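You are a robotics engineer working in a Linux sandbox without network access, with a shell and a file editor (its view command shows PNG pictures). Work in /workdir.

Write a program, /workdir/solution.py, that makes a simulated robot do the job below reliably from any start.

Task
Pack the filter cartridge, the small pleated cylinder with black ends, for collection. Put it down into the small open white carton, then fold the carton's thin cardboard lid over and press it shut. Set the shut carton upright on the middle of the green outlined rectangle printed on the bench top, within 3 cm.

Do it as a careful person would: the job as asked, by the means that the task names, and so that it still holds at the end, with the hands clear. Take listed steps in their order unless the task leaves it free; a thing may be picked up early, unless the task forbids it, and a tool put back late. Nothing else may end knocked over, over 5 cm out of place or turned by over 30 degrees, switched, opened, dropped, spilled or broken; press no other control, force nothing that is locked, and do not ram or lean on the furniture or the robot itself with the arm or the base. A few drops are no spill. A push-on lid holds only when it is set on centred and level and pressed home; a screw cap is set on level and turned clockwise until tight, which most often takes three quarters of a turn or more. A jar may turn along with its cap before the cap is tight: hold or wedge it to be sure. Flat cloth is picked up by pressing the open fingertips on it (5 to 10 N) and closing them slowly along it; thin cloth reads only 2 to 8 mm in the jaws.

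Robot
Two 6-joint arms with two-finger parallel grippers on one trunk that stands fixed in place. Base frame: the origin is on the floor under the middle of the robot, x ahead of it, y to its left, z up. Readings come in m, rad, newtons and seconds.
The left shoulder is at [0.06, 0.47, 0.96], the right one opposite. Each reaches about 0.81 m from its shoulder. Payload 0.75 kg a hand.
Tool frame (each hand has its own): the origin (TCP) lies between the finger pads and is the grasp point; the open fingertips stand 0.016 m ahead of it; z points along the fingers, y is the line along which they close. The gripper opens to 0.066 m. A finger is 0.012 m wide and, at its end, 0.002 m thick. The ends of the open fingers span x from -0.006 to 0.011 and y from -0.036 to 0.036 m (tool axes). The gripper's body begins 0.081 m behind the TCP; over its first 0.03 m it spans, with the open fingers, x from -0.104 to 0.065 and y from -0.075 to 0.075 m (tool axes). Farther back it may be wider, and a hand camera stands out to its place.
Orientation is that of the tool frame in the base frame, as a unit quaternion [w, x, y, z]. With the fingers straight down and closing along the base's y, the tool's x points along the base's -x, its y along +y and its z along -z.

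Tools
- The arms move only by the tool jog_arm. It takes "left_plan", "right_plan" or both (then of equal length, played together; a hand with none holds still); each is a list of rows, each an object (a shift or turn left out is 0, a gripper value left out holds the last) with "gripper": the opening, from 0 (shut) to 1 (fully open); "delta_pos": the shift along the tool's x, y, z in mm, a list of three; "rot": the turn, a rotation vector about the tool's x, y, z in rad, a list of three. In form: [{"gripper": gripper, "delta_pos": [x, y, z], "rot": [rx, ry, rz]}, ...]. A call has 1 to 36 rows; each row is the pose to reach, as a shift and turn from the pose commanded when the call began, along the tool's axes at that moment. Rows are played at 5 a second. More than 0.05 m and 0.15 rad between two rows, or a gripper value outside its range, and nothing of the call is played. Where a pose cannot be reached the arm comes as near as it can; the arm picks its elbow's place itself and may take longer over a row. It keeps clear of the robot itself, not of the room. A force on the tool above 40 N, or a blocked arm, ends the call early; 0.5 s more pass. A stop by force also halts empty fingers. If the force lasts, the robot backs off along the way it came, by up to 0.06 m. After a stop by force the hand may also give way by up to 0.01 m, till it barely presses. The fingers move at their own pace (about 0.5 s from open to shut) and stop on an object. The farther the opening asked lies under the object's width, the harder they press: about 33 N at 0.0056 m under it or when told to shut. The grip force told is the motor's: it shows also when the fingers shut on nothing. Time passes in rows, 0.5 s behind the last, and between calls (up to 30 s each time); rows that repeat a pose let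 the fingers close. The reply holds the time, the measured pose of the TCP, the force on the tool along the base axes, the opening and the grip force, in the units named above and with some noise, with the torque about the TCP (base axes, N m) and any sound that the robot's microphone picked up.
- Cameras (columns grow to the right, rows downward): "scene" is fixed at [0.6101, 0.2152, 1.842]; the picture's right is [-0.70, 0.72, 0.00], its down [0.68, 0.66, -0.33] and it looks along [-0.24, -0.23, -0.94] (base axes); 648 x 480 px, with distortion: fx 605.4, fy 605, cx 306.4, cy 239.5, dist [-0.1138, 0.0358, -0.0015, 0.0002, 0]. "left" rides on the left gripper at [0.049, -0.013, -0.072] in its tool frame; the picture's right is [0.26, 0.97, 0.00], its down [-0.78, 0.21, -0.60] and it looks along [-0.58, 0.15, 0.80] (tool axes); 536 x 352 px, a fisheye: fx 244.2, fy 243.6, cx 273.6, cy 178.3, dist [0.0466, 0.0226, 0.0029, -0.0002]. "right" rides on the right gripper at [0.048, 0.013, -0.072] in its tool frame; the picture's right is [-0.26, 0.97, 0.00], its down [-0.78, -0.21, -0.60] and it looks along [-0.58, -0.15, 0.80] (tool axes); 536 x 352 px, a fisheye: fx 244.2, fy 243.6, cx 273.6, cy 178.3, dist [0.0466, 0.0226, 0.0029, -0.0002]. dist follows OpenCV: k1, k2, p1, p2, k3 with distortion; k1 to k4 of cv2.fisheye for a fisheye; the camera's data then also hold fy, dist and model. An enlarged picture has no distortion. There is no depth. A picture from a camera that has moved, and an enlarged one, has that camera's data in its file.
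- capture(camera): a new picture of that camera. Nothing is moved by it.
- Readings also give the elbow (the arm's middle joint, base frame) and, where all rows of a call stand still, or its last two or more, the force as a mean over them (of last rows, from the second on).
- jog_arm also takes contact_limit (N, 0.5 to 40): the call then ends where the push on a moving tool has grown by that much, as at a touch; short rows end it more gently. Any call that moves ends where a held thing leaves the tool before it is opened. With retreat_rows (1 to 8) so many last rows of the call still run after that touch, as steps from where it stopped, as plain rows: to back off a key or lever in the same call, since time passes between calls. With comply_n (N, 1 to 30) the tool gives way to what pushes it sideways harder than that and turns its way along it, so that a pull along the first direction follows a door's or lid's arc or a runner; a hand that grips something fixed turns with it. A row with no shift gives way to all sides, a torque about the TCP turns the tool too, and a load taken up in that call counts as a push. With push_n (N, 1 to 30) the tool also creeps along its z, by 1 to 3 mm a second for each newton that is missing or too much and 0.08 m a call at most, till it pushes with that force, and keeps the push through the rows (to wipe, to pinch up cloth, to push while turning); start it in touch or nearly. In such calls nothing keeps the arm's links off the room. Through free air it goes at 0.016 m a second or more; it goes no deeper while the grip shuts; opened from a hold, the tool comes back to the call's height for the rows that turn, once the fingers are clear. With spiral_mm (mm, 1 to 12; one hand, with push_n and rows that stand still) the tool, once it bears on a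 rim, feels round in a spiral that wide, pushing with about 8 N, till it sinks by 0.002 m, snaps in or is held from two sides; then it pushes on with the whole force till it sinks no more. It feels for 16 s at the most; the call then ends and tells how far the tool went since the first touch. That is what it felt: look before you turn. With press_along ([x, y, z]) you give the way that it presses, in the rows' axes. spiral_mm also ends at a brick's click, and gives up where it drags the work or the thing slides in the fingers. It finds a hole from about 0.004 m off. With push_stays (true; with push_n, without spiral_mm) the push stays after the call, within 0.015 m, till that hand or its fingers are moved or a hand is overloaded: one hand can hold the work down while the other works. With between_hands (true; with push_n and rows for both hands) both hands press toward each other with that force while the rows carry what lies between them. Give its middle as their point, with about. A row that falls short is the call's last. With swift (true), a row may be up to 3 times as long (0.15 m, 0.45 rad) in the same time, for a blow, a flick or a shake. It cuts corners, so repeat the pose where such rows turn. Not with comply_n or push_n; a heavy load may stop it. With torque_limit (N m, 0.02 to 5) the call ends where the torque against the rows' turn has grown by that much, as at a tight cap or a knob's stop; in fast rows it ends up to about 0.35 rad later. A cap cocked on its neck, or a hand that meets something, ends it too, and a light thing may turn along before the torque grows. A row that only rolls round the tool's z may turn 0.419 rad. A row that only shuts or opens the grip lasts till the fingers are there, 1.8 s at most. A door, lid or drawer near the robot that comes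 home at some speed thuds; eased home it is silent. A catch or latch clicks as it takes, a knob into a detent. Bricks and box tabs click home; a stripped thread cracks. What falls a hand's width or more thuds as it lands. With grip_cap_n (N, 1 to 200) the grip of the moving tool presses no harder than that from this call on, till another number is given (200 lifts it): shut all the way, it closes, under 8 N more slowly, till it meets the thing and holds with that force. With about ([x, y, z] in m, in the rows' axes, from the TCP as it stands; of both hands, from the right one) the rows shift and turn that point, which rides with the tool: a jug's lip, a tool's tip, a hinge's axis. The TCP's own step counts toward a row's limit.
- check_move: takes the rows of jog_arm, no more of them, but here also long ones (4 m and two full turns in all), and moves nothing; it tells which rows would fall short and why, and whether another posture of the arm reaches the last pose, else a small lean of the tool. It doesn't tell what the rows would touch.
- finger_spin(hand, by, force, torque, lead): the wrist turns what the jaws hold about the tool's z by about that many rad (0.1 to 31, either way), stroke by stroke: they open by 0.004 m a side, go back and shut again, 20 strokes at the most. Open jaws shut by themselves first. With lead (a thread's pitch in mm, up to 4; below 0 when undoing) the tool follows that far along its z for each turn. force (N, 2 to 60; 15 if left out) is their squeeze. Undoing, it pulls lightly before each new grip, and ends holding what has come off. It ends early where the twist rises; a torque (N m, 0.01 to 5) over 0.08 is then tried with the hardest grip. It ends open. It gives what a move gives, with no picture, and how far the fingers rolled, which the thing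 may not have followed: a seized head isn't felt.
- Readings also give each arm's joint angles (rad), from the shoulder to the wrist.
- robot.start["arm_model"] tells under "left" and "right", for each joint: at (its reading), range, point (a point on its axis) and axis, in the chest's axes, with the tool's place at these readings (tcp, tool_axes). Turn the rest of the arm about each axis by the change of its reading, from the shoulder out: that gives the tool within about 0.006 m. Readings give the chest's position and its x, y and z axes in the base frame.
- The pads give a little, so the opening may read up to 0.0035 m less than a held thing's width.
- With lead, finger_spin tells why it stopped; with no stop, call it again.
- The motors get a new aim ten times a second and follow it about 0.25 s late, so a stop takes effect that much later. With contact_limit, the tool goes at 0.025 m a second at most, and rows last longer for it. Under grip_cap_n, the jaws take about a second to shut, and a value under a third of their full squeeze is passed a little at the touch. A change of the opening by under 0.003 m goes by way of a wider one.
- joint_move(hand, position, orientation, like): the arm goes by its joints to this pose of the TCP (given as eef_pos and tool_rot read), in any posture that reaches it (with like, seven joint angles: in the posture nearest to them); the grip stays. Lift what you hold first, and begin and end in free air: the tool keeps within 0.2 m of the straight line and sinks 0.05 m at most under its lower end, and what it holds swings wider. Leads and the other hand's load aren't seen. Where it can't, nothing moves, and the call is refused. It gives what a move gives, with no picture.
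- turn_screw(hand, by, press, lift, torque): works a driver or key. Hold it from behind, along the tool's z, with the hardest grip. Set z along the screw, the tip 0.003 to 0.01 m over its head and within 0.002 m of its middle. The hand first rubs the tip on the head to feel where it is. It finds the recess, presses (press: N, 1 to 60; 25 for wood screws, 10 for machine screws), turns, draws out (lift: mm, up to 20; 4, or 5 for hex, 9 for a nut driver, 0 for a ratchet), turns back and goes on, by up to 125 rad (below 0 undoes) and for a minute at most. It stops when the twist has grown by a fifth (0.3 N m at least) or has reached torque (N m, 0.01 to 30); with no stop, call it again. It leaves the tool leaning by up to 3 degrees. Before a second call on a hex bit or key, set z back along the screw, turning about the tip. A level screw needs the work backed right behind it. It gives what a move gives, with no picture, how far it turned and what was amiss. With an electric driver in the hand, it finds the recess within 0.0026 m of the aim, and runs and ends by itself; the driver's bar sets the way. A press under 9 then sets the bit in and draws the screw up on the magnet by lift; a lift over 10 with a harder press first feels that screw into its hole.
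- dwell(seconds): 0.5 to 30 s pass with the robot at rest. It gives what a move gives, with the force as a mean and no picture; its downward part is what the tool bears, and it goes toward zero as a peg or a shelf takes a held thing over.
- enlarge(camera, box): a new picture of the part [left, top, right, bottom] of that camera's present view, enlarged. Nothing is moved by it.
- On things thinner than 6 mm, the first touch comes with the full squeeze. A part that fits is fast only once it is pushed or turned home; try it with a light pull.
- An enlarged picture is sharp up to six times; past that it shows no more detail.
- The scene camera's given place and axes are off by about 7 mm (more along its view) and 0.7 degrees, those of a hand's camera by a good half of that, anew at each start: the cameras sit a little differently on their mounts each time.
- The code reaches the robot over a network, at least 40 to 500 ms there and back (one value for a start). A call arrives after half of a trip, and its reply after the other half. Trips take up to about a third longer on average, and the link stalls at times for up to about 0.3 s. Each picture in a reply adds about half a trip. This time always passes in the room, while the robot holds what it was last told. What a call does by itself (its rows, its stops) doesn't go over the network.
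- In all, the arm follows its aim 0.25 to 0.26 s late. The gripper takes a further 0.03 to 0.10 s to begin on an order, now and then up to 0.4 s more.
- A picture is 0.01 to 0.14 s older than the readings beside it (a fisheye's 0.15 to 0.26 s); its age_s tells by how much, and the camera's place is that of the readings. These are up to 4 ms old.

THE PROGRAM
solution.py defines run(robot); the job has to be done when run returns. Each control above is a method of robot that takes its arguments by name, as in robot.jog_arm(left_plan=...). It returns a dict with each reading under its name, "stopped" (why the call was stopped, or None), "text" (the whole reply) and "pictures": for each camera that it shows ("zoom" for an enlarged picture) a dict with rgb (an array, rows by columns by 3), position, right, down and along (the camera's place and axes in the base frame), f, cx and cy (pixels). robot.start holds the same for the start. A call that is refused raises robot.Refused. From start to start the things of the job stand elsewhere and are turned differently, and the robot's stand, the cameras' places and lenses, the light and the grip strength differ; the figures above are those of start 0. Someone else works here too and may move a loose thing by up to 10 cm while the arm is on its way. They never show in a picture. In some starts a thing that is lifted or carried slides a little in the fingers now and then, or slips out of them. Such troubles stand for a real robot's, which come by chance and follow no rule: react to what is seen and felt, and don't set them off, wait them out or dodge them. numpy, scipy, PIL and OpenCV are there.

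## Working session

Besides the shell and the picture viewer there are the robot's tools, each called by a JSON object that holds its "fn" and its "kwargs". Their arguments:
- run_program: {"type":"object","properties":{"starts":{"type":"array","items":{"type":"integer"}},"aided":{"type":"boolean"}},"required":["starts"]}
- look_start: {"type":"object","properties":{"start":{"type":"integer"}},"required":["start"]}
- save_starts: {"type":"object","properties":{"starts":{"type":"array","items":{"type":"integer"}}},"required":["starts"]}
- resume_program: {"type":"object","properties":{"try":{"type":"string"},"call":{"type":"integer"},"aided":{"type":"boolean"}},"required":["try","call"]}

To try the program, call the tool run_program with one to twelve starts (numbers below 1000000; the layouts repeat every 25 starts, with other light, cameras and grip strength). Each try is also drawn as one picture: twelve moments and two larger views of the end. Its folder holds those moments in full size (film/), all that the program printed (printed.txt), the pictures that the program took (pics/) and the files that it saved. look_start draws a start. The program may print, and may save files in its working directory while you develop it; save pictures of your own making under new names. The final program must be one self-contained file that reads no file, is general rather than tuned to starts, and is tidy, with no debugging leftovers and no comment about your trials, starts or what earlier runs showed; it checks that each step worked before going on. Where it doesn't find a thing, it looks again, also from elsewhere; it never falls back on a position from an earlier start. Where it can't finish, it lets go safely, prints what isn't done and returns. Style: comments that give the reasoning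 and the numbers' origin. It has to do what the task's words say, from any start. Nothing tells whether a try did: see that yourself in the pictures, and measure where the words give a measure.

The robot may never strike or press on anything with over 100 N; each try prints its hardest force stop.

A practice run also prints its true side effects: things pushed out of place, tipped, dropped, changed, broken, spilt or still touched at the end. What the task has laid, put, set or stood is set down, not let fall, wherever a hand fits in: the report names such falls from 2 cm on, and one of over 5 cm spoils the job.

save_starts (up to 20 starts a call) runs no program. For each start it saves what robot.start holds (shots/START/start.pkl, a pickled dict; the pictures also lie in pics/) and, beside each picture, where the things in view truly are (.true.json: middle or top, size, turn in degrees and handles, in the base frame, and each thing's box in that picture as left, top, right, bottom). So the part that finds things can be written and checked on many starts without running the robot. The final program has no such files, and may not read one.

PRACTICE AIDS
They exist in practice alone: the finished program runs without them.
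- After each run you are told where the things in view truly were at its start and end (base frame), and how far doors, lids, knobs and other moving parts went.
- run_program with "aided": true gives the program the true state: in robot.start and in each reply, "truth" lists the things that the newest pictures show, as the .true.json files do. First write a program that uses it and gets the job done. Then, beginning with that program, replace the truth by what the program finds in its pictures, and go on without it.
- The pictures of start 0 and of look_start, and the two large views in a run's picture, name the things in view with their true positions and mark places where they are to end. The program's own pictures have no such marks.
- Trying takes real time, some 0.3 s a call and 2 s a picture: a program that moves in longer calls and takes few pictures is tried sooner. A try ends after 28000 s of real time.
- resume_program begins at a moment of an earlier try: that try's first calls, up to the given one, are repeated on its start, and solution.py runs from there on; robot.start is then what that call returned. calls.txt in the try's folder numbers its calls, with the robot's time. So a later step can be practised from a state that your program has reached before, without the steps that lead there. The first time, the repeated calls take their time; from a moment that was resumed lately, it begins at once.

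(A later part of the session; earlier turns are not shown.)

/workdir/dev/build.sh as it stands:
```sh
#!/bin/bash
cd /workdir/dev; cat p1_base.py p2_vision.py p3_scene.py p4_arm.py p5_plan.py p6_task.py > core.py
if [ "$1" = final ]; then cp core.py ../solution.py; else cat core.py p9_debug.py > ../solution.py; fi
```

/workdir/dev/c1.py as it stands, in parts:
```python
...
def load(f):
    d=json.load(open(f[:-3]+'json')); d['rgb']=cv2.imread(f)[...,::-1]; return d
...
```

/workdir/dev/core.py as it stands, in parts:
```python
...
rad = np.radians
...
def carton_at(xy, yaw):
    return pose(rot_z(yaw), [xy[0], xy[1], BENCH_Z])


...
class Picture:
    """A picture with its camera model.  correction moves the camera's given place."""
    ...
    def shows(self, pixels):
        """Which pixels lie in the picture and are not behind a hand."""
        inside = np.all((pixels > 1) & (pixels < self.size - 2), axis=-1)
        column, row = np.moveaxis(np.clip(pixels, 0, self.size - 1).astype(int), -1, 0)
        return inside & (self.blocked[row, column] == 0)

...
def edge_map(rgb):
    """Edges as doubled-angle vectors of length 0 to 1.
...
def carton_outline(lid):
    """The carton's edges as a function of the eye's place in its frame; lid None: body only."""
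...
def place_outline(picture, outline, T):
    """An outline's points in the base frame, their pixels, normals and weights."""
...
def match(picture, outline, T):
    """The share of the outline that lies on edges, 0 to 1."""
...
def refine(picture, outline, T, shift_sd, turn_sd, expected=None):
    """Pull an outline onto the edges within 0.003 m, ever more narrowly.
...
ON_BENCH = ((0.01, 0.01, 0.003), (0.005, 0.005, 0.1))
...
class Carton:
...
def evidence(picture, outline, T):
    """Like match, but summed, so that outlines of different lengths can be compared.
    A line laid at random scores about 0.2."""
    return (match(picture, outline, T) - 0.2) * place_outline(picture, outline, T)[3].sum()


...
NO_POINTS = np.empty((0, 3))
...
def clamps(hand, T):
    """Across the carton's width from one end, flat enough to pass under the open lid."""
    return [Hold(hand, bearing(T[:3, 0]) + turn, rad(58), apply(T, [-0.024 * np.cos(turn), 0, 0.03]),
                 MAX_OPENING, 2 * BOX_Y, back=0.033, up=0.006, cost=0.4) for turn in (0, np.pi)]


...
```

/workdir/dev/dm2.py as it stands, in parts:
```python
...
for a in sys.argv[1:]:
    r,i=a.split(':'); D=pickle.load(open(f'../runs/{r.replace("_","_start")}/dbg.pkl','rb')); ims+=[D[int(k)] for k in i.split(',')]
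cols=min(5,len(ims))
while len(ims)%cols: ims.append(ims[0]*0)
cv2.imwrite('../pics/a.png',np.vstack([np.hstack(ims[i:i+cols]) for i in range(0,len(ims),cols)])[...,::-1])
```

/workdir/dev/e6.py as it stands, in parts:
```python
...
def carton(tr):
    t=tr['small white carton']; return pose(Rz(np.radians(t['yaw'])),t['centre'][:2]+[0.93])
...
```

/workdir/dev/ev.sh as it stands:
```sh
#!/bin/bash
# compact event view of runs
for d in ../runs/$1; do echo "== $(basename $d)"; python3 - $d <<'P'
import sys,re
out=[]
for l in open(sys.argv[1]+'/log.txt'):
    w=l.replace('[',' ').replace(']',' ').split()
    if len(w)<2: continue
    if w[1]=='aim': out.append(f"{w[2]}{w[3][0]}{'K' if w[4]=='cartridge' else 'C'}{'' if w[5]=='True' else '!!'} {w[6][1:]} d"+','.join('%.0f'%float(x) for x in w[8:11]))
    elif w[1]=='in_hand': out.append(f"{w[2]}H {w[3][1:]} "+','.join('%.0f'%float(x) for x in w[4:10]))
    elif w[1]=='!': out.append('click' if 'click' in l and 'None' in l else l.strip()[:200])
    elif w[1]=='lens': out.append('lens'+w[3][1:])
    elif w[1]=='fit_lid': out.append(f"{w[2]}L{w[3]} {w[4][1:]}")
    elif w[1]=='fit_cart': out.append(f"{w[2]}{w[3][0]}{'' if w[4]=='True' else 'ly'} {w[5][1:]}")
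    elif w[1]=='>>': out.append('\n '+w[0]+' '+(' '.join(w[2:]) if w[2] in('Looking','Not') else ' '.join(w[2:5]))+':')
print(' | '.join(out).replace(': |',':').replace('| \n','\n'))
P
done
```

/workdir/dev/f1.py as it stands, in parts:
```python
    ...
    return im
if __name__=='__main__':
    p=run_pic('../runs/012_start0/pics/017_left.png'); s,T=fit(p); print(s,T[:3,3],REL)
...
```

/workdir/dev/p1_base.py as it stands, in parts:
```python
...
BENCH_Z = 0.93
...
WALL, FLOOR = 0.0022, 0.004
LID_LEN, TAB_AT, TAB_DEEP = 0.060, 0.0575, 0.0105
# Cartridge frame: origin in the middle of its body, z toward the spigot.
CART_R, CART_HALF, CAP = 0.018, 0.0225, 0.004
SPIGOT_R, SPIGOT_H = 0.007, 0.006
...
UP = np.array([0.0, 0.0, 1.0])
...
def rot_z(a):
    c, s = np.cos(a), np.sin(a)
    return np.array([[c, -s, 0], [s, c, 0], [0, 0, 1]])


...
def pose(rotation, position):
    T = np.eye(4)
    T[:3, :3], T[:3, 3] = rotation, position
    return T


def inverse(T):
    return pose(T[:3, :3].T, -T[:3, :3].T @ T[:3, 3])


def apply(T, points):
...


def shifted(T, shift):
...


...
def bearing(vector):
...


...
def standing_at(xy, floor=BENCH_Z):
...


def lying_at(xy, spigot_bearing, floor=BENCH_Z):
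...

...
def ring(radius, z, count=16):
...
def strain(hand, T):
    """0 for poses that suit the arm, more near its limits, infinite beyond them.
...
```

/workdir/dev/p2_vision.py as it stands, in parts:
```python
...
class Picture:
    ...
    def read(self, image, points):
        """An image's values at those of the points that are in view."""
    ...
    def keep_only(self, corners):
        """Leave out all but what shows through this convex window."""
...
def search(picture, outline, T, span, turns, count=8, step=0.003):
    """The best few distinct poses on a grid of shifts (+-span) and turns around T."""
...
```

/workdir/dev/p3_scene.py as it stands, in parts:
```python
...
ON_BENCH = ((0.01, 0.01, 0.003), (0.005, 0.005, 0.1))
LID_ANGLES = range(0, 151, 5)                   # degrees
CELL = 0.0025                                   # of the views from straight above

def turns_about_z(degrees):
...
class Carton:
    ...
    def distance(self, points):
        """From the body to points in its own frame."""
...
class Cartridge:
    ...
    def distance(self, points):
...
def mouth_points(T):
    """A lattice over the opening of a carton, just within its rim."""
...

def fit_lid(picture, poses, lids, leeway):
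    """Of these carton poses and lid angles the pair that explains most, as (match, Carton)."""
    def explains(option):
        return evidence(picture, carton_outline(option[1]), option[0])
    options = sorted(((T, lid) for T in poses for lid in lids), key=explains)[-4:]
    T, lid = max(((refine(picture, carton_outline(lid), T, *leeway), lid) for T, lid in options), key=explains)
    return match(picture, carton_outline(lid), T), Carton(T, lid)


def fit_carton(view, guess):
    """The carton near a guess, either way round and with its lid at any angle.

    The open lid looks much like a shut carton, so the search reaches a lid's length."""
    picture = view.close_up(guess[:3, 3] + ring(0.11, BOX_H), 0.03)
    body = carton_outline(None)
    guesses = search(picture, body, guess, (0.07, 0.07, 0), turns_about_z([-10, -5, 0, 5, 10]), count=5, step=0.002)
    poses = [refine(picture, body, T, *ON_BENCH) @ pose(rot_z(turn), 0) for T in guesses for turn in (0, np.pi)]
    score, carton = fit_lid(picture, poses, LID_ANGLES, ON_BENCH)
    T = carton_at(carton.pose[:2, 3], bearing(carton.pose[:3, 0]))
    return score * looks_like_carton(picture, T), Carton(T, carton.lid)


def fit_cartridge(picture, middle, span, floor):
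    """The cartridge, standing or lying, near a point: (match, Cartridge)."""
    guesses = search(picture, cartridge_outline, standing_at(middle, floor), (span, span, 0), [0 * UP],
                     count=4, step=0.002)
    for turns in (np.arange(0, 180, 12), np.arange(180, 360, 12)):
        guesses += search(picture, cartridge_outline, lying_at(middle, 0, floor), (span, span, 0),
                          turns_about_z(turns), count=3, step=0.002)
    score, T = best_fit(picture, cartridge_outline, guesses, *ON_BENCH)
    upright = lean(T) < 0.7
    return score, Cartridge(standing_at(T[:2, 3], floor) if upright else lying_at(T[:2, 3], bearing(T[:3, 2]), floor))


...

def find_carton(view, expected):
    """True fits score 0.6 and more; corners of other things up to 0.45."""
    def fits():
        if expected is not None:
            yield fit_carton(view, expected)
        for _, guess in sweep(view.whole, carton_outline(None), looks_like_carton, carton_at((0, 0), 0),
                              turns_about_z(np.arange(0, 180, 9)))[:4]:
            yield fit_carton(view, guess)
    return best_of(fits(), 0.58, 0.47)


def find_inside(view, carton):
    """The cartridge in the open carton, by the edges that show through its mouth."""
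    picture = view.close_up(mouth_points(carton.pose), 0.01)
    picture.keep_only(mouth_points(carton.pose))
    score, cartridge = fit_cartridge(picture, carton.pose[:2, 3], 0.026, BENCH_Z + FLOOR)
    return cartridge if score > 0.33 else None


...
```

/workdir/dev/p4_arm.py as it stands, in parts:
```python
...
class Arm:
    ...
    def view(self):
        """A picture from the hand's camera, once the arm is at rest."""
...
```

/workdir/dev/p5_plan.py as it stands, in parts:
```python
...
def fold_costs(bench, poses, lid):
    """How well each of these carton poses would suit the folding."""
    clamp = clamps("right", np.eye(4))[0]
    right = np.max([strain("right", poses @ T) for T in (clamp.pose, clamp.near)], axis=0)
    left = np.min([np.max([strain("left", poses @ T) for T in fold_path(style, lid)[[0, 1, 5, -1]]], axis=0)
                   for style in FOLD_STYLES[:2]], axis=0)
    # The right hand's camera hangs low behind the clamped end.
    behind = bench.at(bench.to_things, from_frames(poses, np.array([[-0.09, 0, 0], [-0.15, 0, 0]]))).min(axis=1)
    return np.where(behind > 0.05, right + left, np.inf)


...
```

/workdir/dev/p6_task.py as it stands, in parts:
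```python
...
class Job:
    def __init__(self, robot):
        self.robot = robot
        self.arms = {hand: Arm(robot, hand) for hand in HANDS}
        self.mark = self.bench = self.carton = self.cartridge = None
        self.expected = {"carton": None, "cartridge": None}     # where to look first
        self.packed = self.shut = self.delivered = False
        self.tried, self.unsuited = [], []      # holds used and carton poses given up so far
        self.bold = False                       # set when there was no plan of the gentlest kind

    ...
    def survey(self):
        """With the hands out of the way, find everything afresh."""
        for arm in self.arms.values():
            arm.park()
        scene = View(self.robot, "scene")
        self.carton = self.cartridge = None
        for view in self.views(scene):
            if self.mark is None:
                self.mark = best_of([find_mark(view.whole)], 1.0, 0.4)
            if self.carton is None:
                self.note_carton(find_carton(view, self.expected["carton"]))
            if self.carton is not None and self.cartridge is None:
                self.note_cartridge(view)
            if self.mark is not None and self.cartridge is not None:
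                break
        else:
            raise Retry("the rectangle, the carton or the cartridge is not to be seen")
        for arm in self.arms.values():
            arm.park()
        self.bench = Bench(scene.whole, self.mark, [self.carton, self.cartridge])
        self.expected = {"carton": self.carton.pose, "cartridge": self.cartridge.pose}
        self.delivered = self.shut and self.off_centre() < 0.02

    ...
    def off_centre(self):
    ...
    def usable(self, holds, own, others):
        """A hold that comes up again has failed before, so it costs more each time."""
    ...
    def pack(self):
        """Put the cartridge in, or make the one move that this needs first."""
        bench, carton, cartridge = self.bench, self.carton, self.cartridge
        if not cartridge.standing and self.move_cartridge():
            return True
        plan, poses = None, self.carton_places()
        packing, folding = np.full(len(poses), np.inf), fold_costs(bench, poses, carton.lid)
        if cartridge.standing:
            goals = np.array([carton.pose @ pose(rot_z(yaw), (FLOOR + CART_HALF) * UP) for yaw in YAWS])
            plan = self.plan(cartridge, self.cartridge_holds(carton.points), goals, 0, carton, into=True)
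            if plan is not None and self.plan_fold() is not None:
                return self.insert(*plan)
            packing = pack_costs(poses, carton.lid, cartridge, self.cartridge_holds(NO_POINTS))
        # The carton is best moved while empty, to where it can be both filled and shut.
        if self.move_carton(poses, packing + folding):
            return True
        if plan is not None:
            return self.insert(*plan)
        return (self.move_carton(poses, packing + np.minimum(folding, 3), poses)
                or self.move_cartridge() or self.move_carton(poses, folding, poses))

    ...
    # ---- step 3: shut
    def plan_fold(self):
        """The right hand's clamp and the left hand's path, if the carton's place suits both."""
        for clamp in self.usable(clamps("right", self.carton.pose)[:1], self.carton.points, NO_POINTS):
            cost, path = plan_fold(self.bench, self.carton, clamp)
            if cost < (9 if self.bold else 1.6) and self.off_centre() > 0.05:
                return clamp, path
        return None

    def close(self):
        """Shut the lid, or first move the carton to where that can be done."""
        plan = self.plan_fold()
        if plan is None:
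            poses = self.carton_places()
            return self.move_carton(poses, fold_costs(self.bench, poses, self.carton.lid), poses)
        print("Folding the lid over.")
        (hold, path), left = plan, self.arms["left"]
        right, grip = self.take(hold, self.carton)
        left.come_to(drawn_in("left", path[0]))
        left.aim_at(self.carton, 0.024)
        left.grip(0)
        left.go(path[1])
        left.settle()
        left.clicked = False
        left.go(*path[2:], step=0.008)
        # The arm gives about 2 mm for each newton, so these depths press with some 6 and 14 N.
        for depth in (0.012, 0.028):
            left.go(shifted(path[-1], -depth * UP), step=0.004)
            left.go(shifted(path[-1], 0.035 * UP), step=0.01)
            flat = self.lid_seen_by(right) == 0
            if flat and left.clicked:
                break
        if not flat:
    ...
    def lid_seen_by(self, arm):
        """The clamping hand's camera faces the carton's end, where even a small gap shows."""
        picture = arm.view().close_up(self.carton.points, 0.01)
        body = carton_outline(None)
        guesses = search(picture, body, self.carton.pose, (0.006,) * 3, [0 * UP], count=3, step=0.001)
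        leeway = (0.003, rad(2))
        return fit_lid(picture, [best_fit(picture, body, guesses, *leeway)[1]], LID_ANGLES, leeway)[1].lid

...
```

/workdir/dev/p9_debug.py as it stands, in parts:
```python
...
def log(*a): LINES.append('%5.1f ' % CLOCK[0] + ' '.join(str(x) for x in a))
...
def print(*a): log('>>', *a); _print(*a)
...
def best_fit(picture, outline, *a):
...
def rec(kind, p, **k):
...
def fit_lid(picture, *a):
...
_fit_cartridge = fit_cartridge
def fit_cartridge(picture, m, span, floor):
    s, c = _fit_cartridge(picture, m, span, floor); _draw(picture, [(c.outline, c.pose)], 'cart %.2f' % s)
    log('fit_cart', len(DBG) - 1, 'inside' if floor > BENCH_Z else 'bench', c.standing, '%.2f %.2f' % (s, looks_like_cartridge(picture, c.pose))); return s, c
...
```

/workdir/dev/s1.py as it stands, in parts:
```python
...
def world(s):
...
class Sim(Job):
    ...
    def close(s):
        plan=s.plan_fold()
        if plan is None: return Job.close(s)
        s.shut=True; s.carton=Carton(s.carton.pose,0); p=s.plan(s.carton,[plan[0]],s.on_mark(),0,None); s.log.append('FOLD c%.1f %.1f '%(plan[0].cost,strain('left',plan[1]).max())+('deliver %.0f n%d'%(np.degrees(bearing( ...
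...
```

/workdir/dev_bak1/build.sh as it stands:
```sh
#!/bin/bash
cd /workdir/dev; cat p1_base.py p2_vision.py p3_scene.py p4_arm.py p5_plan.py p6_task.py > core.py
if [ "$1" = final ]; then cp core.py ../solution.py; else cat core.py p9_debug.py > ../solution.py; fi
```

```bash
cd /workdir/dev && export OMP_NUM_THREADS=1 OPENBLAS_NUM_THREADS=1 && cat > t1.py <<'P'
import sys
exec(open('s1.py').read().split("if __name__")[0])
for s in (9,13):
    d,M,B,C,K=world(s); J=Sim(B,M,C,K); J.bold=True
    print('start',s,M[:2,3])
    ys=np.arange(-0.12,0.25,0.02)
    for x in np.arange(0.34,0.5,0.03):
        print('x=%.2f '%x+' '.join('%4.0f'%(y*100) for y in ys))
        for yaw in range(-45,136,15):
            row=[]
            for y in ys:
                c=Carton(carton_at((x,y),rad(yaw)),130); cost=np.inf
                for clamp in usable(clamps('right',c.pose)[:1],B,c.points,NO_POINTS): cost=plan_fold(B,c,clamp)[0]
                row.append('%4.1f'%cost if np.isfinite(cost) else '   .')
            if any(r!='   .' for r in row): print('  %4d '%yaw+' '.join(row))
    break
P
python t1.py
```

```text
start 9 [ 0.41 -0.21]
x=0.34  -12  -10   -8   -6   -4   -2    0    2    4    6    8   10   12   14   16   18   20   22   24
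   -15    .    .    .  1.0  0.7  0.6  0.5  0.7    .    .    .    .    .    .    .    .    .    .    .
     0    .  1.0  0.7  0.6  0.4  0.4  0.4  0.4  0.4  0.4  0.7    .    .    .    .    .    .    .    .
    15  0.8  0.6  0.4  0.4  0.4  0.4  0.4  0.4  0.4  0.4  0.4  0.4  0.5  0.9    .    .    .    .    .
    30  0.6  0.4  0.4  0.4  0.4  0.4  0.4  0.4  0.4  0.4  0.4  0.4  0.4  0.4  0.4  0.7    .    .    .
    45    .    .    .  1.0  0.9  0.8  0.7  0.6  0.6  0.5  0.5  0.4  0.4  0.4  0.4  0.4  0.4  0.8    .
    60    .    .    .    .    .    .    .    .    .    .    .    .    .    .    .  1.4  1.1  0.8  0.8
    75  0.5  0.4  0.4  0.4  0.4  0.5  0.6  0.7  0.8  0.9  1.0  1.1  1.2  1.2  1.2  1.2  1.1  0.9  0.9
    90  0.8  0.5  0.5  0.4  0.4  0.4  0.4  0.4  0.4  0.4  0.4  0.4  0.4  0.4  0.4  0.4  0.4  0.8    .
   105  1.7  1.0  0.8  0.5  0.5  0.4  0.4  0.4  0.4  0.4  0.4  0.4  0.4  0.4  0.5  0.9    .    .    .
   120    .    .    .    .  1.7  1.0  0.7  0.5  0.5  0.4  0.4  0.5  0.9    .    .    .    .    .    .
   135    .    .    .    .    .    .    .    .  2.7    .    .    .    .    .    .    .    .    .    .
x=0.37  -12  -10   -8   -6   -4   -2    0    2    4    6    8   10   12   14   16   18   20   22   24
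   -15    .    .    .    .  1.2  0.8  0.6  1.0    .    .    .    .    .    .    .    .    .    .    .
     0    .    .  1.1  0.7  0.6  0.5  0.4  0.4  0.4  0.4  0.8    .    .    .    .    .    .    .    .
    15  1.2  0.8  0.6  0.5  0.4  0.4  0.4  0.4  0.4  0.4  0.4  0.4  0.5  1.1    .    .    .    .    .
    30  0.7  0.6  0.4  0.4  0.4  0.4  0.4  0.4  0.4  0.4  0.4  0.4  0.4  0.4  0.5  0.9    .    .    .
    45    .    .    .    .    .  1.2  1.1  0.9  0.8  0.7  0.6  0.5  0.5  0.4  0.4  0.4  0.5  1.2    .
    60  1.1  1.0    .    .    .    .    .    .    .    .    .    .    .    .    .    .  1.1  0.8  1.3
    75  0.7  0.5  0.4  0.4  0.4  0.4  0.4  0.5  0.6  0.7  0.7  0.8  0.8  0.9  0.9  0.9  0.8  0.8  1.4
    90  0.8  0.7  0.5  0.4  0.4  0.4  0.4  0.4  0.4  0.4  0.4  0.4  0.4  0.4  0.4  0.4  0.8    .    .
   105    .  1.1  0.8  0.5  0.5  0.4  0.4  0.4  0.4  0.4  0.4  0.4  0.4  0.5  1.0    .    .    .    .
   120    .    .    .    .  2.2  1.5  1.2  1.0  1.0  1.0  1.2  1.7    .    .    .    .    .    .    .
x=0.40  -12  -10   -8   -6   -4   -2    0    2    4    6    8   10   12   14   16   18   20   22   24
   -15    .    .    .    .    .  1.5  1.1  1.3    .    .    .    .    .    .    .    .    .    .    .
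     0    .    .    .  1.3  0.9  0.6  0.6  0.5  0.4  0.5  1.1    .    .    .    .    .    .    .    .
    15    .  1.4  0.9  0.7  0.6  0.4  0.4  0.4  0.4  0.4  0.4  0.4  0.7    .    .    .    .    .    .
    30  1.0  0.8  0.6  0.4  0.4  0.4  0.4  0.4  0.4  0.4  0.4  0.4  0.4  0.4  0.6  1.3    .    .    .
    45    .    .    .    .    .    .    .  1.3  1.1  1.0  0.8  0.7  0.6  0.5  0.4  0.4  0.8    .    .
    60  0.9  1.0  1.0    .    .    .    .    .    .    .    .    .    .    .    .  1.4  1.0  1.0    .
    75  0.8  0.7  0.5  0.4  0.4  0.4  0.4  0.4  0.4  0.5  0.5  0.5  0.6  0.6  0.6  0.6  0.7  1.3    .
    90  0.9  0.8  0.6  0.5  0.4  0.4  0.4  0.4  0.4  0.4  0.4  0.4  0.4  0.4  0.5  0.8    .    .    .
   105    .  1.9  1.5  1.3  1.1  1.1  1.0  1.0  1.0  1.0  1.0  1.0  1.3  1.8    .    .    .    .    .
x=0.43  -12  -10   -8   -6   -4   -2    0    2    4    6    8   10   12   14   16   18   20   22   24
   -15    .    .    .    .    .    .    .  2.4    .    .    .    .    .    .    .    .    .    .    .
     0    .    .    .    .    .  1.1  0.8  0.6  0.6  0.7  1.5    .    .    .    .    .    .    .    .
    15    .    .  1.6  1.1  0.7  0.6  0.5  0.4  0.4  0.4  0.4  0.5  0.9    .    .    .    .    .    .
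    30  1.9  1.2  0.9  0.7  0.5  0.4  0.4  0.4  0.4  0.4  0.4  0.4  0.4  0.4  0.8    .    .    .    .
    45    .    .    .    .    .    .    .    .    .  1.2  1.0  0.8  0.7  0.6  0.5  0.6  1.3    .    .
    60  0.9  1.1  0.9  1.0  1.2    .    .    .    .    .    .    .    .    .    .  1.2  0.8    .    .
    75  0.9  0.7  0.6  0.4  0.4  0.4  0.4  0.4  0.4  0.4  0.4  0.4  0.4  0.5  0.5  0.7  1.2    .    .
    90  1.8  1.5  1.4  1.1  1.0  1.0  1.0  1.0  1.0  1.0  1.0  1.0  1.0  1.1  1.5    .    .    .    .
x=0.46  -12  -10   -8   -6   -4   -2    0    2    4    6    8   10   12   14   16   18   20   22   24
     0    .    .    .    .    .    .  1.5  1.0  0.8  1.2    .    .    .    .    .    .    .    .    .
    15    .    .    .    .  1.3  0.9  0.7  0.6  0.5  0.4  0.4  0.7  1.4    .    .    .    .    .    .
    30    .    .  1.5  1.1  0.8  0.6  0.4  0.4  0.4  0.4  0.4  0.4  0.4  0.6  1.3    .    .    .    .
    45    .    .    .    .    .    .    .    .    .    .  1.3  1.0  0.8  0.6  0.5  1.0    .    .    .
    60  1.3  1.0  1.2  0.9  0.9  1.1  1.3    .    .    .    .    .    .    .  1.1  0.9  1.5    .    .
    75  1.8  1.4  1.2  1.1  0.9  0.9  0.9  0.9  0.9  0.9  0.9  0.9  0.9  0.9  1.1  1.7    .    .    .
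x=0.49  -12  -10   -8   -6   -4   -2    0    2    4    6    8   10   12   14   16   18   20   22   24
     0    .    .    .    .    .    .    .    .  1.9    .    .    .    .    .    .    .    .    .    .
    15    .    .    .    .    .    .  1.2  0.8  0.6  0.6  0.7  1.3    .    .    .    .    .    .    .
```

```bash
cd /workdir/dev && export OMP_NUM_THREADS=1 OPENBLAS_NUM_THREADS=1 && cat > r1.py <<'P'
import sys,glob,pickle
exec(open('core.py').read())
np.set_printoptions(linewidth=200,suppress=True,precision=1)
def pic_of(r):
    p=Picture.__new__(Picture); p.rgb=cv2.imdecode(r['png'],1).astype(np.float32); p.blocked=cv2.imdecode(r['blocked'],0)
    p.focal,p.centre,p.axes,p.eye=r['focal'],r['centre'],r['axes'],r['eye']; p.model=None; p.size=np.array(p.rgb.shape[1::-1]); p.edges=edge_map(p.rgb); p.edges[p.blocked>0]=0
    return p
def recs(pat):
    for d in sorted(glob.glob('../runs/'+pat)):
        try: R=pickle.load(open(d+'/rec.pkl','rb'))
        except FileNotFoundError: continue
        for r in R: yield d.split('/')[-1],r
P
cat > t2.py <<'P'
exec(open('r1.py').read())
def ev(picture, outline, T):
    _,px,_,w=place_outline(picture,outline,T); return (match(picture,outline,T)-0.2)*(w*picture.shows(px)).sum()
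for name,r in recs('014*'):
    if r['kind']!='aim' or r['name']!='carton' or r['span']<0.015 or not r['ok'] or r['lid']<60: continue
    p=pic_of(r); span=r['span']; leeway=((span/2,span/2,0.005),rad(3)); out=[]
    for lid in (120,125,130,135,140):
        o=carton_outline(lid); T=refine(p,o,r['found'],*leeway,r['pose']); out.append((ev(p,o,T),match(p,o,T),T))
    b=int(np.argmax([o[0] for o in out]))
    print(name,r['n'],r['hand'][0],r['lid'],'->',120+5*b,' '.join('%.0f/%.2f'%o[:2] for o in out),(out[b][2]-r['found'])[:3,3]*1e3)
P
python t2.py
```

```text
014_start10 2 r 130 -> 130 86/0.55 88/0.57 109/0.65 86/0.55 76/0.51 [ 0. -0.  0.]
014_start10 7 l 130 -> 130 50/0.41 68/0.49 97/0.61 54/0.41 72/0.50 [0. 0. 0.]
014_start10 14 l 130 -> 140 42/0.53 50/0.57 53/0.58 81/0.67 92/0.72 [ 0.1 -0.3  0.5]
014_start10 19 l 130 -> 130 60/0.41 80/0.49 103/0.56 55/0.39 73/0.44 [ 2.3  0.8 -1.5]
014_start10 24 r 130 -> 130 74/0.49 79/0.52 106/0.64 92/0.58 75/0.52 [-0.  0. -0.]
014_start10 27 l 130 -> 130 59/0.46 46/0.41 90/0.60 69/0.51 37/0.40 [-0.  0.  0.]
014_start11 2 l 130 -> 130 88/0.57 85/0.55 120/0.68 79/0.52 90/0.57 [-0.  0.  0.]
014_start11 15 l 130 -> 130 72/0.60 84/0.66 87/0.67 83/0.65 73/0.62 [ 0. -0. -0.]
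014_start11 21 r 130 -> 130 82/0.56 87/0.58 106/0.66 90/0.59 77/0.53 [ 0. -0.  0.]
014_start11 23 l 130 -> 130 63/0.48 33/0.35 80/0.55 48/0.42 41/0.39 [-0. -0.  0.]
014_start12 2 l 130 -> 130 47/0.37 71/0.46 105/0.57 57/0.40 71/0.44 [ 1.8 -1.4 -1.7]
014_start12 6 l 140 -> 130 68/0.48 76/0.51 112/0.68 69/0.50 76/0.54 [ 2.9 -0.6 -0.6]
014_start12 15 l 130 -> 130 39/0.51 52/0.60 56/0.62 55/0.61 55/0.61 [0. 0. 0.]
014_start12 20 r 130 -> 130 84/0.56 89/0.59 108/0.67 87/0.58 81/0.55 [-0.  0. -0.]
014_start12 23 l 130 -> 135 38/0.40 38/0.40 47/0.45 48/0.45 24/0.35 [-3.  -0.8 -2.3]
014_start13 5 l 130 -> 135 50/0.60 59/0.64 62/0.66 73/0.73 70/0.71 [-1.6  2.  -0.7]
014_start13 10 l 130 -> 125 109/0.68 123/0.70 116/0.70 112/0.68 95/0.59 [-2.4 -4.2  1.1]
014_start13 14 r 130 -> 135 63/0.51 69/0.55 74/0.57 77/0.58 74/0.57 [1.1 1.5 2.2]
014_start13 17 l 130 -> 125 35/0.38 64/0.54 53/0.48 35/0.38 21/0.31 [ 0.2 -2.5  2.2]
014_start8 5 l 130 -> 125 71/0.57 82/0.63 79/0.61 61/0.54 60/0.57 [0.1 0.2 0.2]
014_start8 10 r 130 -> 130 89/0.56 99/0.61 125/0.71 103/0.62 91/0.57 [-0.  0. -0.]
014_start8 13 l 130 -> 130 36/0.40 57/0.58 69/0.58 54/0.50 21/0.34 [-0. -0. -0.]
014_start9 2 l 130 -> 135 114/0.55 97/0.53 121/0.61 131/0.64 119/0.60 [ 4.4 -0.6  0.7]
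014_start9 7 l 130 -> 130 127/0.54 123/0.53 159/0.62 138/0.56 150/0.59 [ 0.1 -0.  -0. ]
014_start9 11 l 135 -> 135 33/0.33 80/0.50 59/0.44 105/0.62 59/0.43 [-0. -0.  0.]
014_start9 16 r 130 -> 130 85/0.55 87/0.55 108/0.63 106/0.62 95/0.58 [-0.  0. -0.]
014_start9 23 l 130 -> 135 48/0.56 46/0.55 58/0.63 60/0.65 59/0.64 [-0.  -0.1 -0.2]
014_start9 28 r 130 -> 135 99/0.61 99/0.62 120/0.72 123/0.73 105/0.65 [-0.8 -0.1  0.1]
014_start9 31 l 130 -> 130 29/0.36 43/0.43 59/0.58 39/0.42 24/0.33 [-0.1  0.1 -0. ]
```

```bash
cd /workdir/dev && export OMP_NUM_THREADS=1 OPENBLAS_NUM_THREADS=1 && cat > t3.py <<'P'
exec(open('r1.py').read())
def dr(p,o,T,label,W=460,H=340):
    im=p.rgb[...,::-1].astype(np.uint8).copy(); im[p.blocked>0]=im[p.blocked>0]//4*3+np.array([50,0,0],np.uint8)
    k=min(W/im.shape[1],H/im.shape[0]); im=cv2.resize(im,None,fx=k,fy=k,interpolation=cv2.INTER_AREA)
    for u,v in (place_outline(p,o,T)[1]+.5)*k-.5:
        if 0<=u<im.shape[1]-1 and 0<=v<im.shape[0]-1: im[int(round(v)),int(round(u))]=(0,0,255)
    c=np.zeros((H,W,3),np.uint8); c[:im.shape[0],:im.shape[1]]=im[:H,:W]; cv2.putText(c,label,(4,14),0,0.5,(255,0,255),1,16); return c
if __name__=='__main__':
  rows=[]
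  for name,r in recs('014*'):
    for nm,n,lid in (('014_start10',14,140),('014_start13',5,135),('014_start12',23,135)):
        if name==nm and r['n']==n and r['kind']=='aim':
            p=pic_of(r); span=r['span']; leeway=((span/2,span/2,0.005),rad(3)); o=carton_outline(lid)
            rows.append(np.vstack([dr(p,carton_outline(r['lid']),r['found'],nm+' %d'%r['lid']),dr(p,o,refine(p,o,r['found'],*leeway,r['pose']),str(lid))]))
  cv2.imwrite('../pics/a.png',np.hstack(rows))
P
python t3.py; ./ev.sh 014_start10
```

```text
== 014_start10
0L130 .75 | 1b .78 
 3.9 Moving the carton: lens.68 | 2rC .65 d3,-19,-9 | 3rC .56 d-8,8,3 | 4rC .67 d-1,1,1 | 5L130 .65 | 6b .77 
 52.2 Moving the carton: lens.73 | 7lC .61 d14,-13,-2 | 8lC .58 d-0,-1,2 | 9L130 .67 | 10b .77 
 85.6 Putting the cartridge: 11lK .75 d11,12,-2 | 12lK .69 d-2,-2,1 | 13H .62 1,-1,-1,0,0,0 | 14lC .59 d-1,3,-1 | 15H .62 0,-1,-1,0,0,0 | 16lC .59 d-1,-1,5 | 17L130 .67 | 18i .62 
 127.2 Moving the carton: 19lC .59 d10,10,-2 | 20lC .61 d-0,-2,4 | 21lC .58 d0,-0,-0 | 22L130 .67 | 23i .62 
 159.8 Folding the lid: 24rC .64 d15,-13,2 | 25rC .64 d-8,4,1 | 26rC .59 d1,1,0 | 27lC .61 d3,17,-13 | click | 28L0 .67 
 207.8 Setting the carton: 29L0 .68 
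 225.1 Done: the shut:
```

View /workdir/pics/a.png

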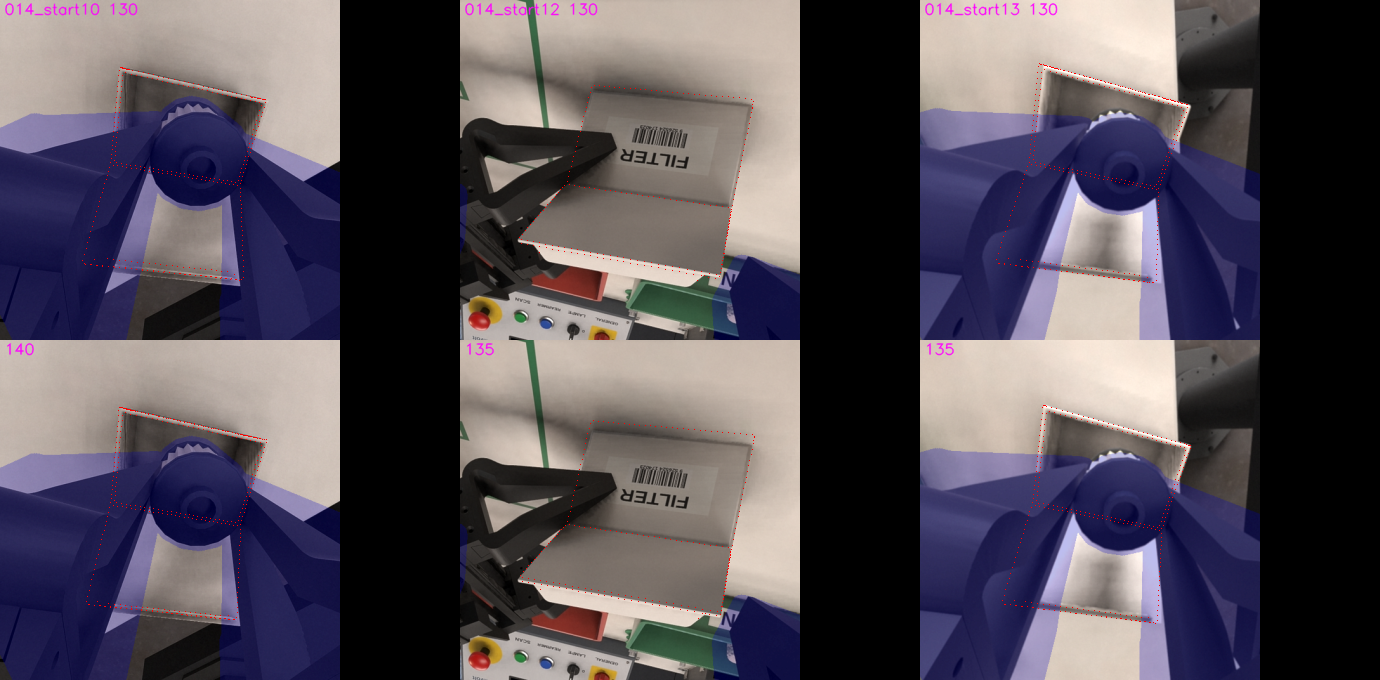

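```bash
cd /workdir/dev && export OMP_NUM_THREADS=1 OPENBLAS_NUM_THREADS=1 && cat > t4.py <<'P'
exec(open('r1.py').read())
import json,re
def load(f):
    d=json.load(open(f[:-3]+'json')); d['rgb']=cv2.imread(f)[...,::-1]; return d
def surveys(d):
    S=[l for l in open(d+'/log.txt') if 'SURVEY' in l]; F=sorted(glob.glob(d+'/pics/*.png')); idx=[i for i,f in enumerate(F) if 'scene' in f][1:]
    if len(S)!=len(idx): return
    for l,i in zip(S,idx):
        w=l.replace('[',' ').replace(']',' ').split(); z=[]
        for f in F[i+1:]:
            if 'zoom' not in f: break
            z.append(f)
        yield Carton(carton_at((float(w[3])/1e3,float(w[4])/1e3),rad(float(w[5]))),int(w[6])),z,l
if __name__=='__main__':
  for d in sorted(glob.glob('../runs/01[34]*')):
    for c,z,l in surveys(d):
        if c.lid<60: continue
        p=Picture(load(z[0])); out=[]
        for lid in range(120,146,5):
            o=carton_outline(lid); T=refine(p,o,c.pose,*ON_BENCH); out.append(evidence(p,o,T))
        if np.argmax(out)!=2 or c.lid!=130 or sorted(out)[-2]>0.9*max(out): print(d[8:],z[0][-12:-9],c.lid,np.round(out))
P
python t4.py
```

```text
013_start2 004 130 [ 97. 108. 147. 110. 145. 123.]
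013_start5 004 130 [131. 152. 167. 131. 125. 123.]
013_start8 235 130 [103. 130. 144. 110. 107. 103.]
013_start8 434 125 [ 88. 138.  94.  98.  80.  79.]
013_start8 457 125 [ 97. 137.  94. 100.  85.  64.]
013_start8 494 125 [102. 137.  99.  95.  91.  66.]
013_start8 529 125 [ 98. 134.  98.  94.  80.  65.]
013_start8 555 125 [ 82. 141.  91.  99.  85.  70.]
014_start10 070 130 [ 98. 129. 149. 137. 127.  78.]
014_start10 108 130 [ 95. 139. 148. 123. 119.  78.]
014_start12 025 140 [167. 172. 181. 184. 185. 185.]
014_start9 072 135 [134. 125. 161. 165. 108. 125.]
014_start9 091 130 [165. 137. 200. 189. 135. 146.]
014_start9 119 130 [125. 121. 157. 147.  96. 129.]
014_start9 155 130 [126. 120. 156. 144.  89. 127.]
```

```bash
cd /workdir/dev && export OMP_NUM_THREADS=1 OPENBLAS_NUM_THREADS=1 && python - <<'P'
import re
def sub(f,a,b,n=1):
    s=open(f).read(); assert s.count(a)==n,(f,a,s.count(a)); open(f,'w').write(s.replace(a,b))
sub('p1_base.py',"LID_LEN, TAB_AT, TAB_DEEP = 0.060, 0.0575, 0.0105\n","LID_LEN, TAB_AT, TAB_DEEP = 0.060, 0.0575, 0.0105\nLID_OPEN = 130                                  # degrees: where the crease holds the open lid\n")
sub('p3_scene.py','''def fit_lid(picture, poses, lids, leeway):
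    """Of these carton poses and lid angles the pair that explains most, as (match, Carton)."""
    def explains(option):
        return evidence(picture, carton_outline(option[1]), option[0])
''','''def fit_lid(picture, poses, lids, likely, leeway):
    """Of these carton poses and lid angles the pair that explains most, as (match, Carton).

    Seen along its edge's arc the lid looks alike at many angles; then the likely one wins."""
    def explains(option):
        return evidence(picture, carton_outline(option[1]), option[0]) * (1.1 if option[1] == likely else 1)
''')
sub('p3_scene.py','def fit_carton(view, guess):','def fit_carton(view, guess, likely_lid):')
sub('p3_scene.py','fit_lid(picture, poses, LID_ANGLES, ON_BENCH)','fit_lid(picture, poses, range(0, 151, 5), likely_lid, ON_BENCH)')
sub('p3_scene.py','LID_ANGLES = range(0, 151, 5)                   # degrees\n','')
sub('p3_scene.py','def find_carton(view, expected):','def find_carton(view, expected, likely_lid):')
sub('p3_scene.py','yield fit_carton(view, expected)','yield fit_carton(view, expected, likely_lid)')
sub('p3_scene.py','yield fit_carton(view, guess)','yield fit_carton(view, guess, likely_lid)')
sub('p3_scene.py','''def fit_cartridge(picture, middle, span, floor):
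    """The cartridge, standing or lying, near a point: (match, Cartridge)."""
    guesses = search(picture, cartridge_outline, standing_at(middle, floor), (span, span, 0), [0 * UP],
                     count=4, step=0.002)
    for turns in (np.arange(0, 180, 12), np.arange(180, 360, 12)):
        guesses += search(picture, cartridge_outline, lying_at(middle, 0, floor), (span, span, 0),
                          turns_about_z(turns), count=3, step=0.002)
    score, T = best_fit(picture, cartridge_outline, guesses, *ON_BENCH)
''','''def fit_cartridge(picture, middle, span, floor, possible=lambda T: True):
    """The cartridge, standing or lying, near a point: (match, Cartridge)."""
    guesses = [standing_at(middle, floor)]
    guesses += search(picture, cartridge_outline, guesses[0], (span, span, 0), [0 * UP], count=4, step=0.002)
    for turns in np.arange(0, 360, 10).reshape(12, 3):
        guesses += search(picture, cartridge_outline, lying_at(middle, 0, floor), (span, span, 0),
                          turns_about_z(turns), count=2, step=0.002)
    score, T = best_fit(picture, cartridge_outline, filter(possible, guesses), *ON_BENCH)
''')
sub('p3_scene.py','''    picture = view.close_up(mouth_points(carton.pose), 0.01)
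    picture.keep_only(mouth_points(carton.pose))
    score, cartridge = fit_cartridge(picture, carton.pose[:2, 3], 0.026, BENCH_Z + FLOOR)
''','''    def within_walls(T):
        return carton.distance(apply(inverse(carton.pose), Cartridge(T).points)).max() < 0.003
    picture = view.close_up(mouth_points(carton.pose), 0.01)
    picture.keep_only(mouth_points(carton.pose))
    score, cartridge = fit_cartridge(picture, carton.pose[:2, 3], 0.026, BENCH_Z + FLOOR, within_walls)
''')
sub('p6_task.py','''        self.packed = self.shut = self.delivered = False
''','''        self.likely_lid = LID_OPEN
        self.packed = self.shut = self.delivered = False
''')
sub('p6_task.py','find_carton(view, self.expected["carton"])','find_carton(view, self.expected["carton"], self.likely_lid)')
sub('p6_task.py','''        self.delivered = self.shut and self.off_centre() < 0.02''','''        self.likely_lid = self.carton.lid
        self.delivered = self.shut and self.off_centre() < 0.02''')
sub('p6_task.py','''        left.clicked = False
''','''        left.clicked, self.likely_lid = False, 0
''')
sub('p6_task.py','''        """The clamping hand's camera faces the carton's end, where even a small gap shows."""''','''        """How far the folded lid stands ajar.  The clamping hand's camera faces the carton's end,
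        where even a small gap shows."""''')
sub('p6_task.py','''        return fit_lid(picture, [best_fit(picture, body, guesses, *leeway)[1]], LID_ANGLES, leeway)[1].lid''',
'''        seen = best_fit(picture, body, guesses, *leeway)[1]
        return fit_lid(picture, [seen], range(0, 46, 5), None, leeway)[1].lid''')
# hysteresis for the folding place
sub('p6_task.py','''            if plan is not None and self.plan_fold() is not None:''','''            if plan is not None and all(map(self.plan_fold, self.carton_give_or_take())):''')
sub('p6_task.py','''    def plan_fold(self):
        """The right hand's clamp and the left hand's path, if the carton's place suits both."""
        for clamp in self.usable(clamps("right", self.carton.pose)[:1], self.carton.points, NO_POINTS):
            cost, path = plan_fold(self.bench, self.carton, clamp)
            if cost < (9 if self.bold else 1.6) and self.off_centre() > 0.05:
                return clamp, path
        return None
''','''    def carton_give_or_take(self):
        """The carton as the next look may find it: a few millimetres off."""
        return [Carton(shifted(self.carton.pose, shift), self.carton.lid) for shift in ring(0.003, 0, 4)]

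    def plan_fold(self, carton):
        """The right hand's clamp and the left hand's path, if the carton's place suits both."""
        for clamp in self.usable(clamps("right", carton.pose)[:1], carton.points, NO_POINTS):
            cost, path = plan_fold(self.bench, carton, clamp)
            if cost < (9 if self.bold else 1.8) and self.off_centre() > 0.05:
                return clamp, path
        return None
''')
sub('p6_task.py','plan = self.plan_fold()','plan = self.plan_fold(self.carton)')
sub('p5_plan.py','''    right = np.max([strain("right", poses @ T) for T in (clamp.pose, clamp.near)], axis=0)
''','''    right = np.max([strain("right", poses @ T) for T in (clamp.pose, clamp.near)], axis=0)
    # A carton that is drawn by one wall may land 8 degrees askew, which should still do.
    right += np.max([strain("right", poses @ pose(rot_z(turn), 0) @ clamp.near) for turn in rad([-8, 8])],
                    axis=0).clip(max=1.5) / 2
''')
sub('p9_debug.py','''def fit_cartridge(picture, m, span, floor):
    s, c = _fit_cartridge(picture, m, span, floor)''','''def fit_cartridge(picture, m, span, floor, *a):
    s, c = _fit_cartridge(picture, m, span, floor, *a)''')
sub('s1.py','plan=s.plan_fold()','plan=s.plan_fold(s.carton)')
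P
./build.sh; cat > t5.py <<'P'
exec(open('t4.py').read().split("if __name__")[0])
import time
class V:
    def __init__(s,f): s.f=f
    def close_up(s,*a): return Picture(load(s.f))
_f=fit_cartridge
def fit_cartridge(*a):
    global R; R=_f(*a); return R
E=[];Pk=[]
for d in sorted(glob.glob('../runs/01[34]*')):
    for c,z,l in surveys(d):
        if c.lid<60: continue
        packed='packed True' in l; t=time.time()
        k=find_inside(V(z[-1] if packed else z[0]),c); (Pk if packed else E).append('%.2f%s'%(R[0],'' if R[1].standing else 'L'))
        if packed and not R[1].standing: print(d,z[-1],apply(inverse(c.pose),R[1].pose[:3,3])*1e3,np.degrees(bearing(c.pose[:3,:3].T@R[1].pose[:3,2])),time.time()-t)
print('empty',*E); print('packed',*Pk)
P
python t5.py
```

```text
../runs/014_start13 ../runs/014_start13/pics/077_zoom.png [-7.3  7.7 22. ] -175.8004573385583 0.320467472076416
empty 0.26L 0.36L 0.39L 0.34L 0.35L 0.30L 0.20L 0.38L 0.22L 0.27L 0.24L 0.23L 0.23L 0.34L 0.34L 0.33L 0.20L 0.32L 0.28L 0.25L 0.19L 0.23L 0.20L 0.24L 0.29L 0.24L 0.26L 0.24L 0.24L
packed 0.60 0.64 0.62 0.50 0.54 0.59 0.58 0.58 0.58 0.59 0.57 0.58 0.58 0.59 0.57 0.57 0.60 0.59 0.60 0.59 0.62 0.62 0.68 0.60 0.65 0.52L 0.57 0.61
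```

```bash
cd /workdir/dev && export OMP_NUM_THREADS=1 OPENBLAS_NUM_THREADS=1 && python - <<'P'
def sub(f,a,b,n=1):
    s=open(f).read(); assert s.count(a)==n,(f,a,s.count(a)); open(f,'w').write(s.replace(a,b))
sub('p3_scene.py','return cartridge if score > 0.33 else None','return cartridge if score > 0.45 else None')
sub('p3_scene.py','''    """The cartridge in the open carton, by the edges that show through its mouth."""''','''    """The cartridge in the open carton, by the edges that show through its mouth.

    True fits score 0.5 and more; the corners of an empty carton up to 0.4."""''')
P
cat > sub.py <<'P'
def sub(f,a,b,n=1):
    s=open(f).read(); assert s.count(a)==n,(f,a,s.count(a)); open(f,'w').write(s.replace(a,b))
P
./build.sh; python s1.py "range(25)" '' 3 | cut -c1-330; for m in carton cart; do python s1.py "range(50)" $m 5 | cut -c1-420; done
```

```text
0 (0.51,0.08,-58) k(0.50,0.20) CARTO l w2 t30 c0.2 n25 h16 ->(0.50,0.36,-30) | IN l w36 t-15 c0.1 n16 h16 | CARTO l w2 t15 c0.3 n18 h16 ->(0.50,0.12,30) | FOLD c0.6 0.0 deliver 0 n17 4s
9 (0.37,-0.06,-111) k(0.40,0.18) CARTO l w2 t-45 c0.2 n26 h16 ->(0.40,0.32,-90) | CARTO l w2 t-15 c0.2 n25 h16 ->(0.40,0.06,90) | IN l w36 t-15 c0.4 n14 h16  | FOLD c0.4 0.0 deliver 75 n19 7s
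10 (0.45,-0.06,62) k(0.45,0.16) CARTO r w60 t58 c0.6 n15 h16 ->(0.52,0.08,30) | CARTO l w2 t-15 c1.5 n16 h16 ->(0.54,0.30,30) | IN l w36 t-15 c0.1 n18 h16 | CARTO l w2 t15 c0.4 n15 h16 ->(0.50,0.12,75) | FOLD c0.5 0.0 deliver 60 n21 5s
13 (0.42,0.06,-22) k(0.46,0.14) CARTO l w2 t30 c0.2 n20 h16 ->(0.46,0.30,0) | IN l w36 t-15 c0.1 n15 h1 | CARTO l w2 t-15 c0.2 n14 h16 ->(0.46,0.12,30) | FOLD c0.4 0.0 deliver 0 n20 4s
16 (0.47,0.03,-171) k(0.40,0.13) CARTO l w2 t30 c0.3 n23 h16 ->(0.46,0.32,0) | IN l w36 t0 c0.0 n18 h16 | CARTO l w2 t0 c0.2 n15 h16 ->(0.40,0.14,30) | FOLD c0.4 0.0 deliver 0 n18 6s
20 (0.48,-0.01,-130) k(0.40,0.12) CARTO l w2 t30 c1.1 n19 h16 ->(0.46,0.26,-105) | IN l w36 t0 c0.0 n16 h16 | CARTO l w2 t0 c0.2 n20 h16 ->(0.46,0.14,75) | FOLD c0.4 0.0 deliver 60 n20 4s
23 (0.30,0.07,-5) k(0.33,0.15) CARTO l w2 t0 c0.2 n14 h16 ->(0.36,0.04,105) | CARTO l w2 t-15 c0.2 n7 h16 ->(0.36,0.02,75) | IN l w36 t-15 c0.3 n17 h1 | FOLD c0.5 0.0 deliver 75 n14 5s
25 25 [ 0  0  1 17  6  1]
50 50 [ 0  0  2 37 10  1]
29 (0.31,0.03,-96) k(0.48,0.18) CARTO l w2 t0 c0.2 n14 h16 ->(0.36,0.08,15) | CARTO l w2 t0 c0.2 n7 h16 ->(0.38,0.12,30) | CARTO l w2 t15 c0.3 n7 h16 ->(0.38,0.06,30) | CARTO r w2 t-45 c0.2 n8 h16 ->(0.36,0.00,30) | CARTO r w2 t-15 c0.2 n6 h16 ->(0.38,-0.02,15) | CARTO r w2 t-30 c0.2 n7 h16 ->(0.40,0.02,15) | CARTO r w2 t-30 c0.2 n7 h16 ->(0.36,0.00,0) | CARTO l w2 t-15 c0.2 n7 h16 ->(0.38,0.04,0) | CARTO r w2 t-30 c
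35 (0.45,-0.06,62) k(0.50,0.17) CARTO r w2 t45 c0.3 n9 h16 ->(0.50,0.00,15) | CARTO r w60 t58 c0.4 n8 h16 ->(0.50,0.06,15) | CARTO l w60 t58 c0.4 n24 h16 ->(0.50,0.32,30) | IN l w36 t-15 c0.1 n16 h16 | CARTO l w60 t58 c0.4 n16 h16 ->(0.50,0.10,30) | FOLD c0.4 0.0 deliver 0 n21 5s
49 50 [ 0  0  2 32 12  2  1  0  0  0  1]
```

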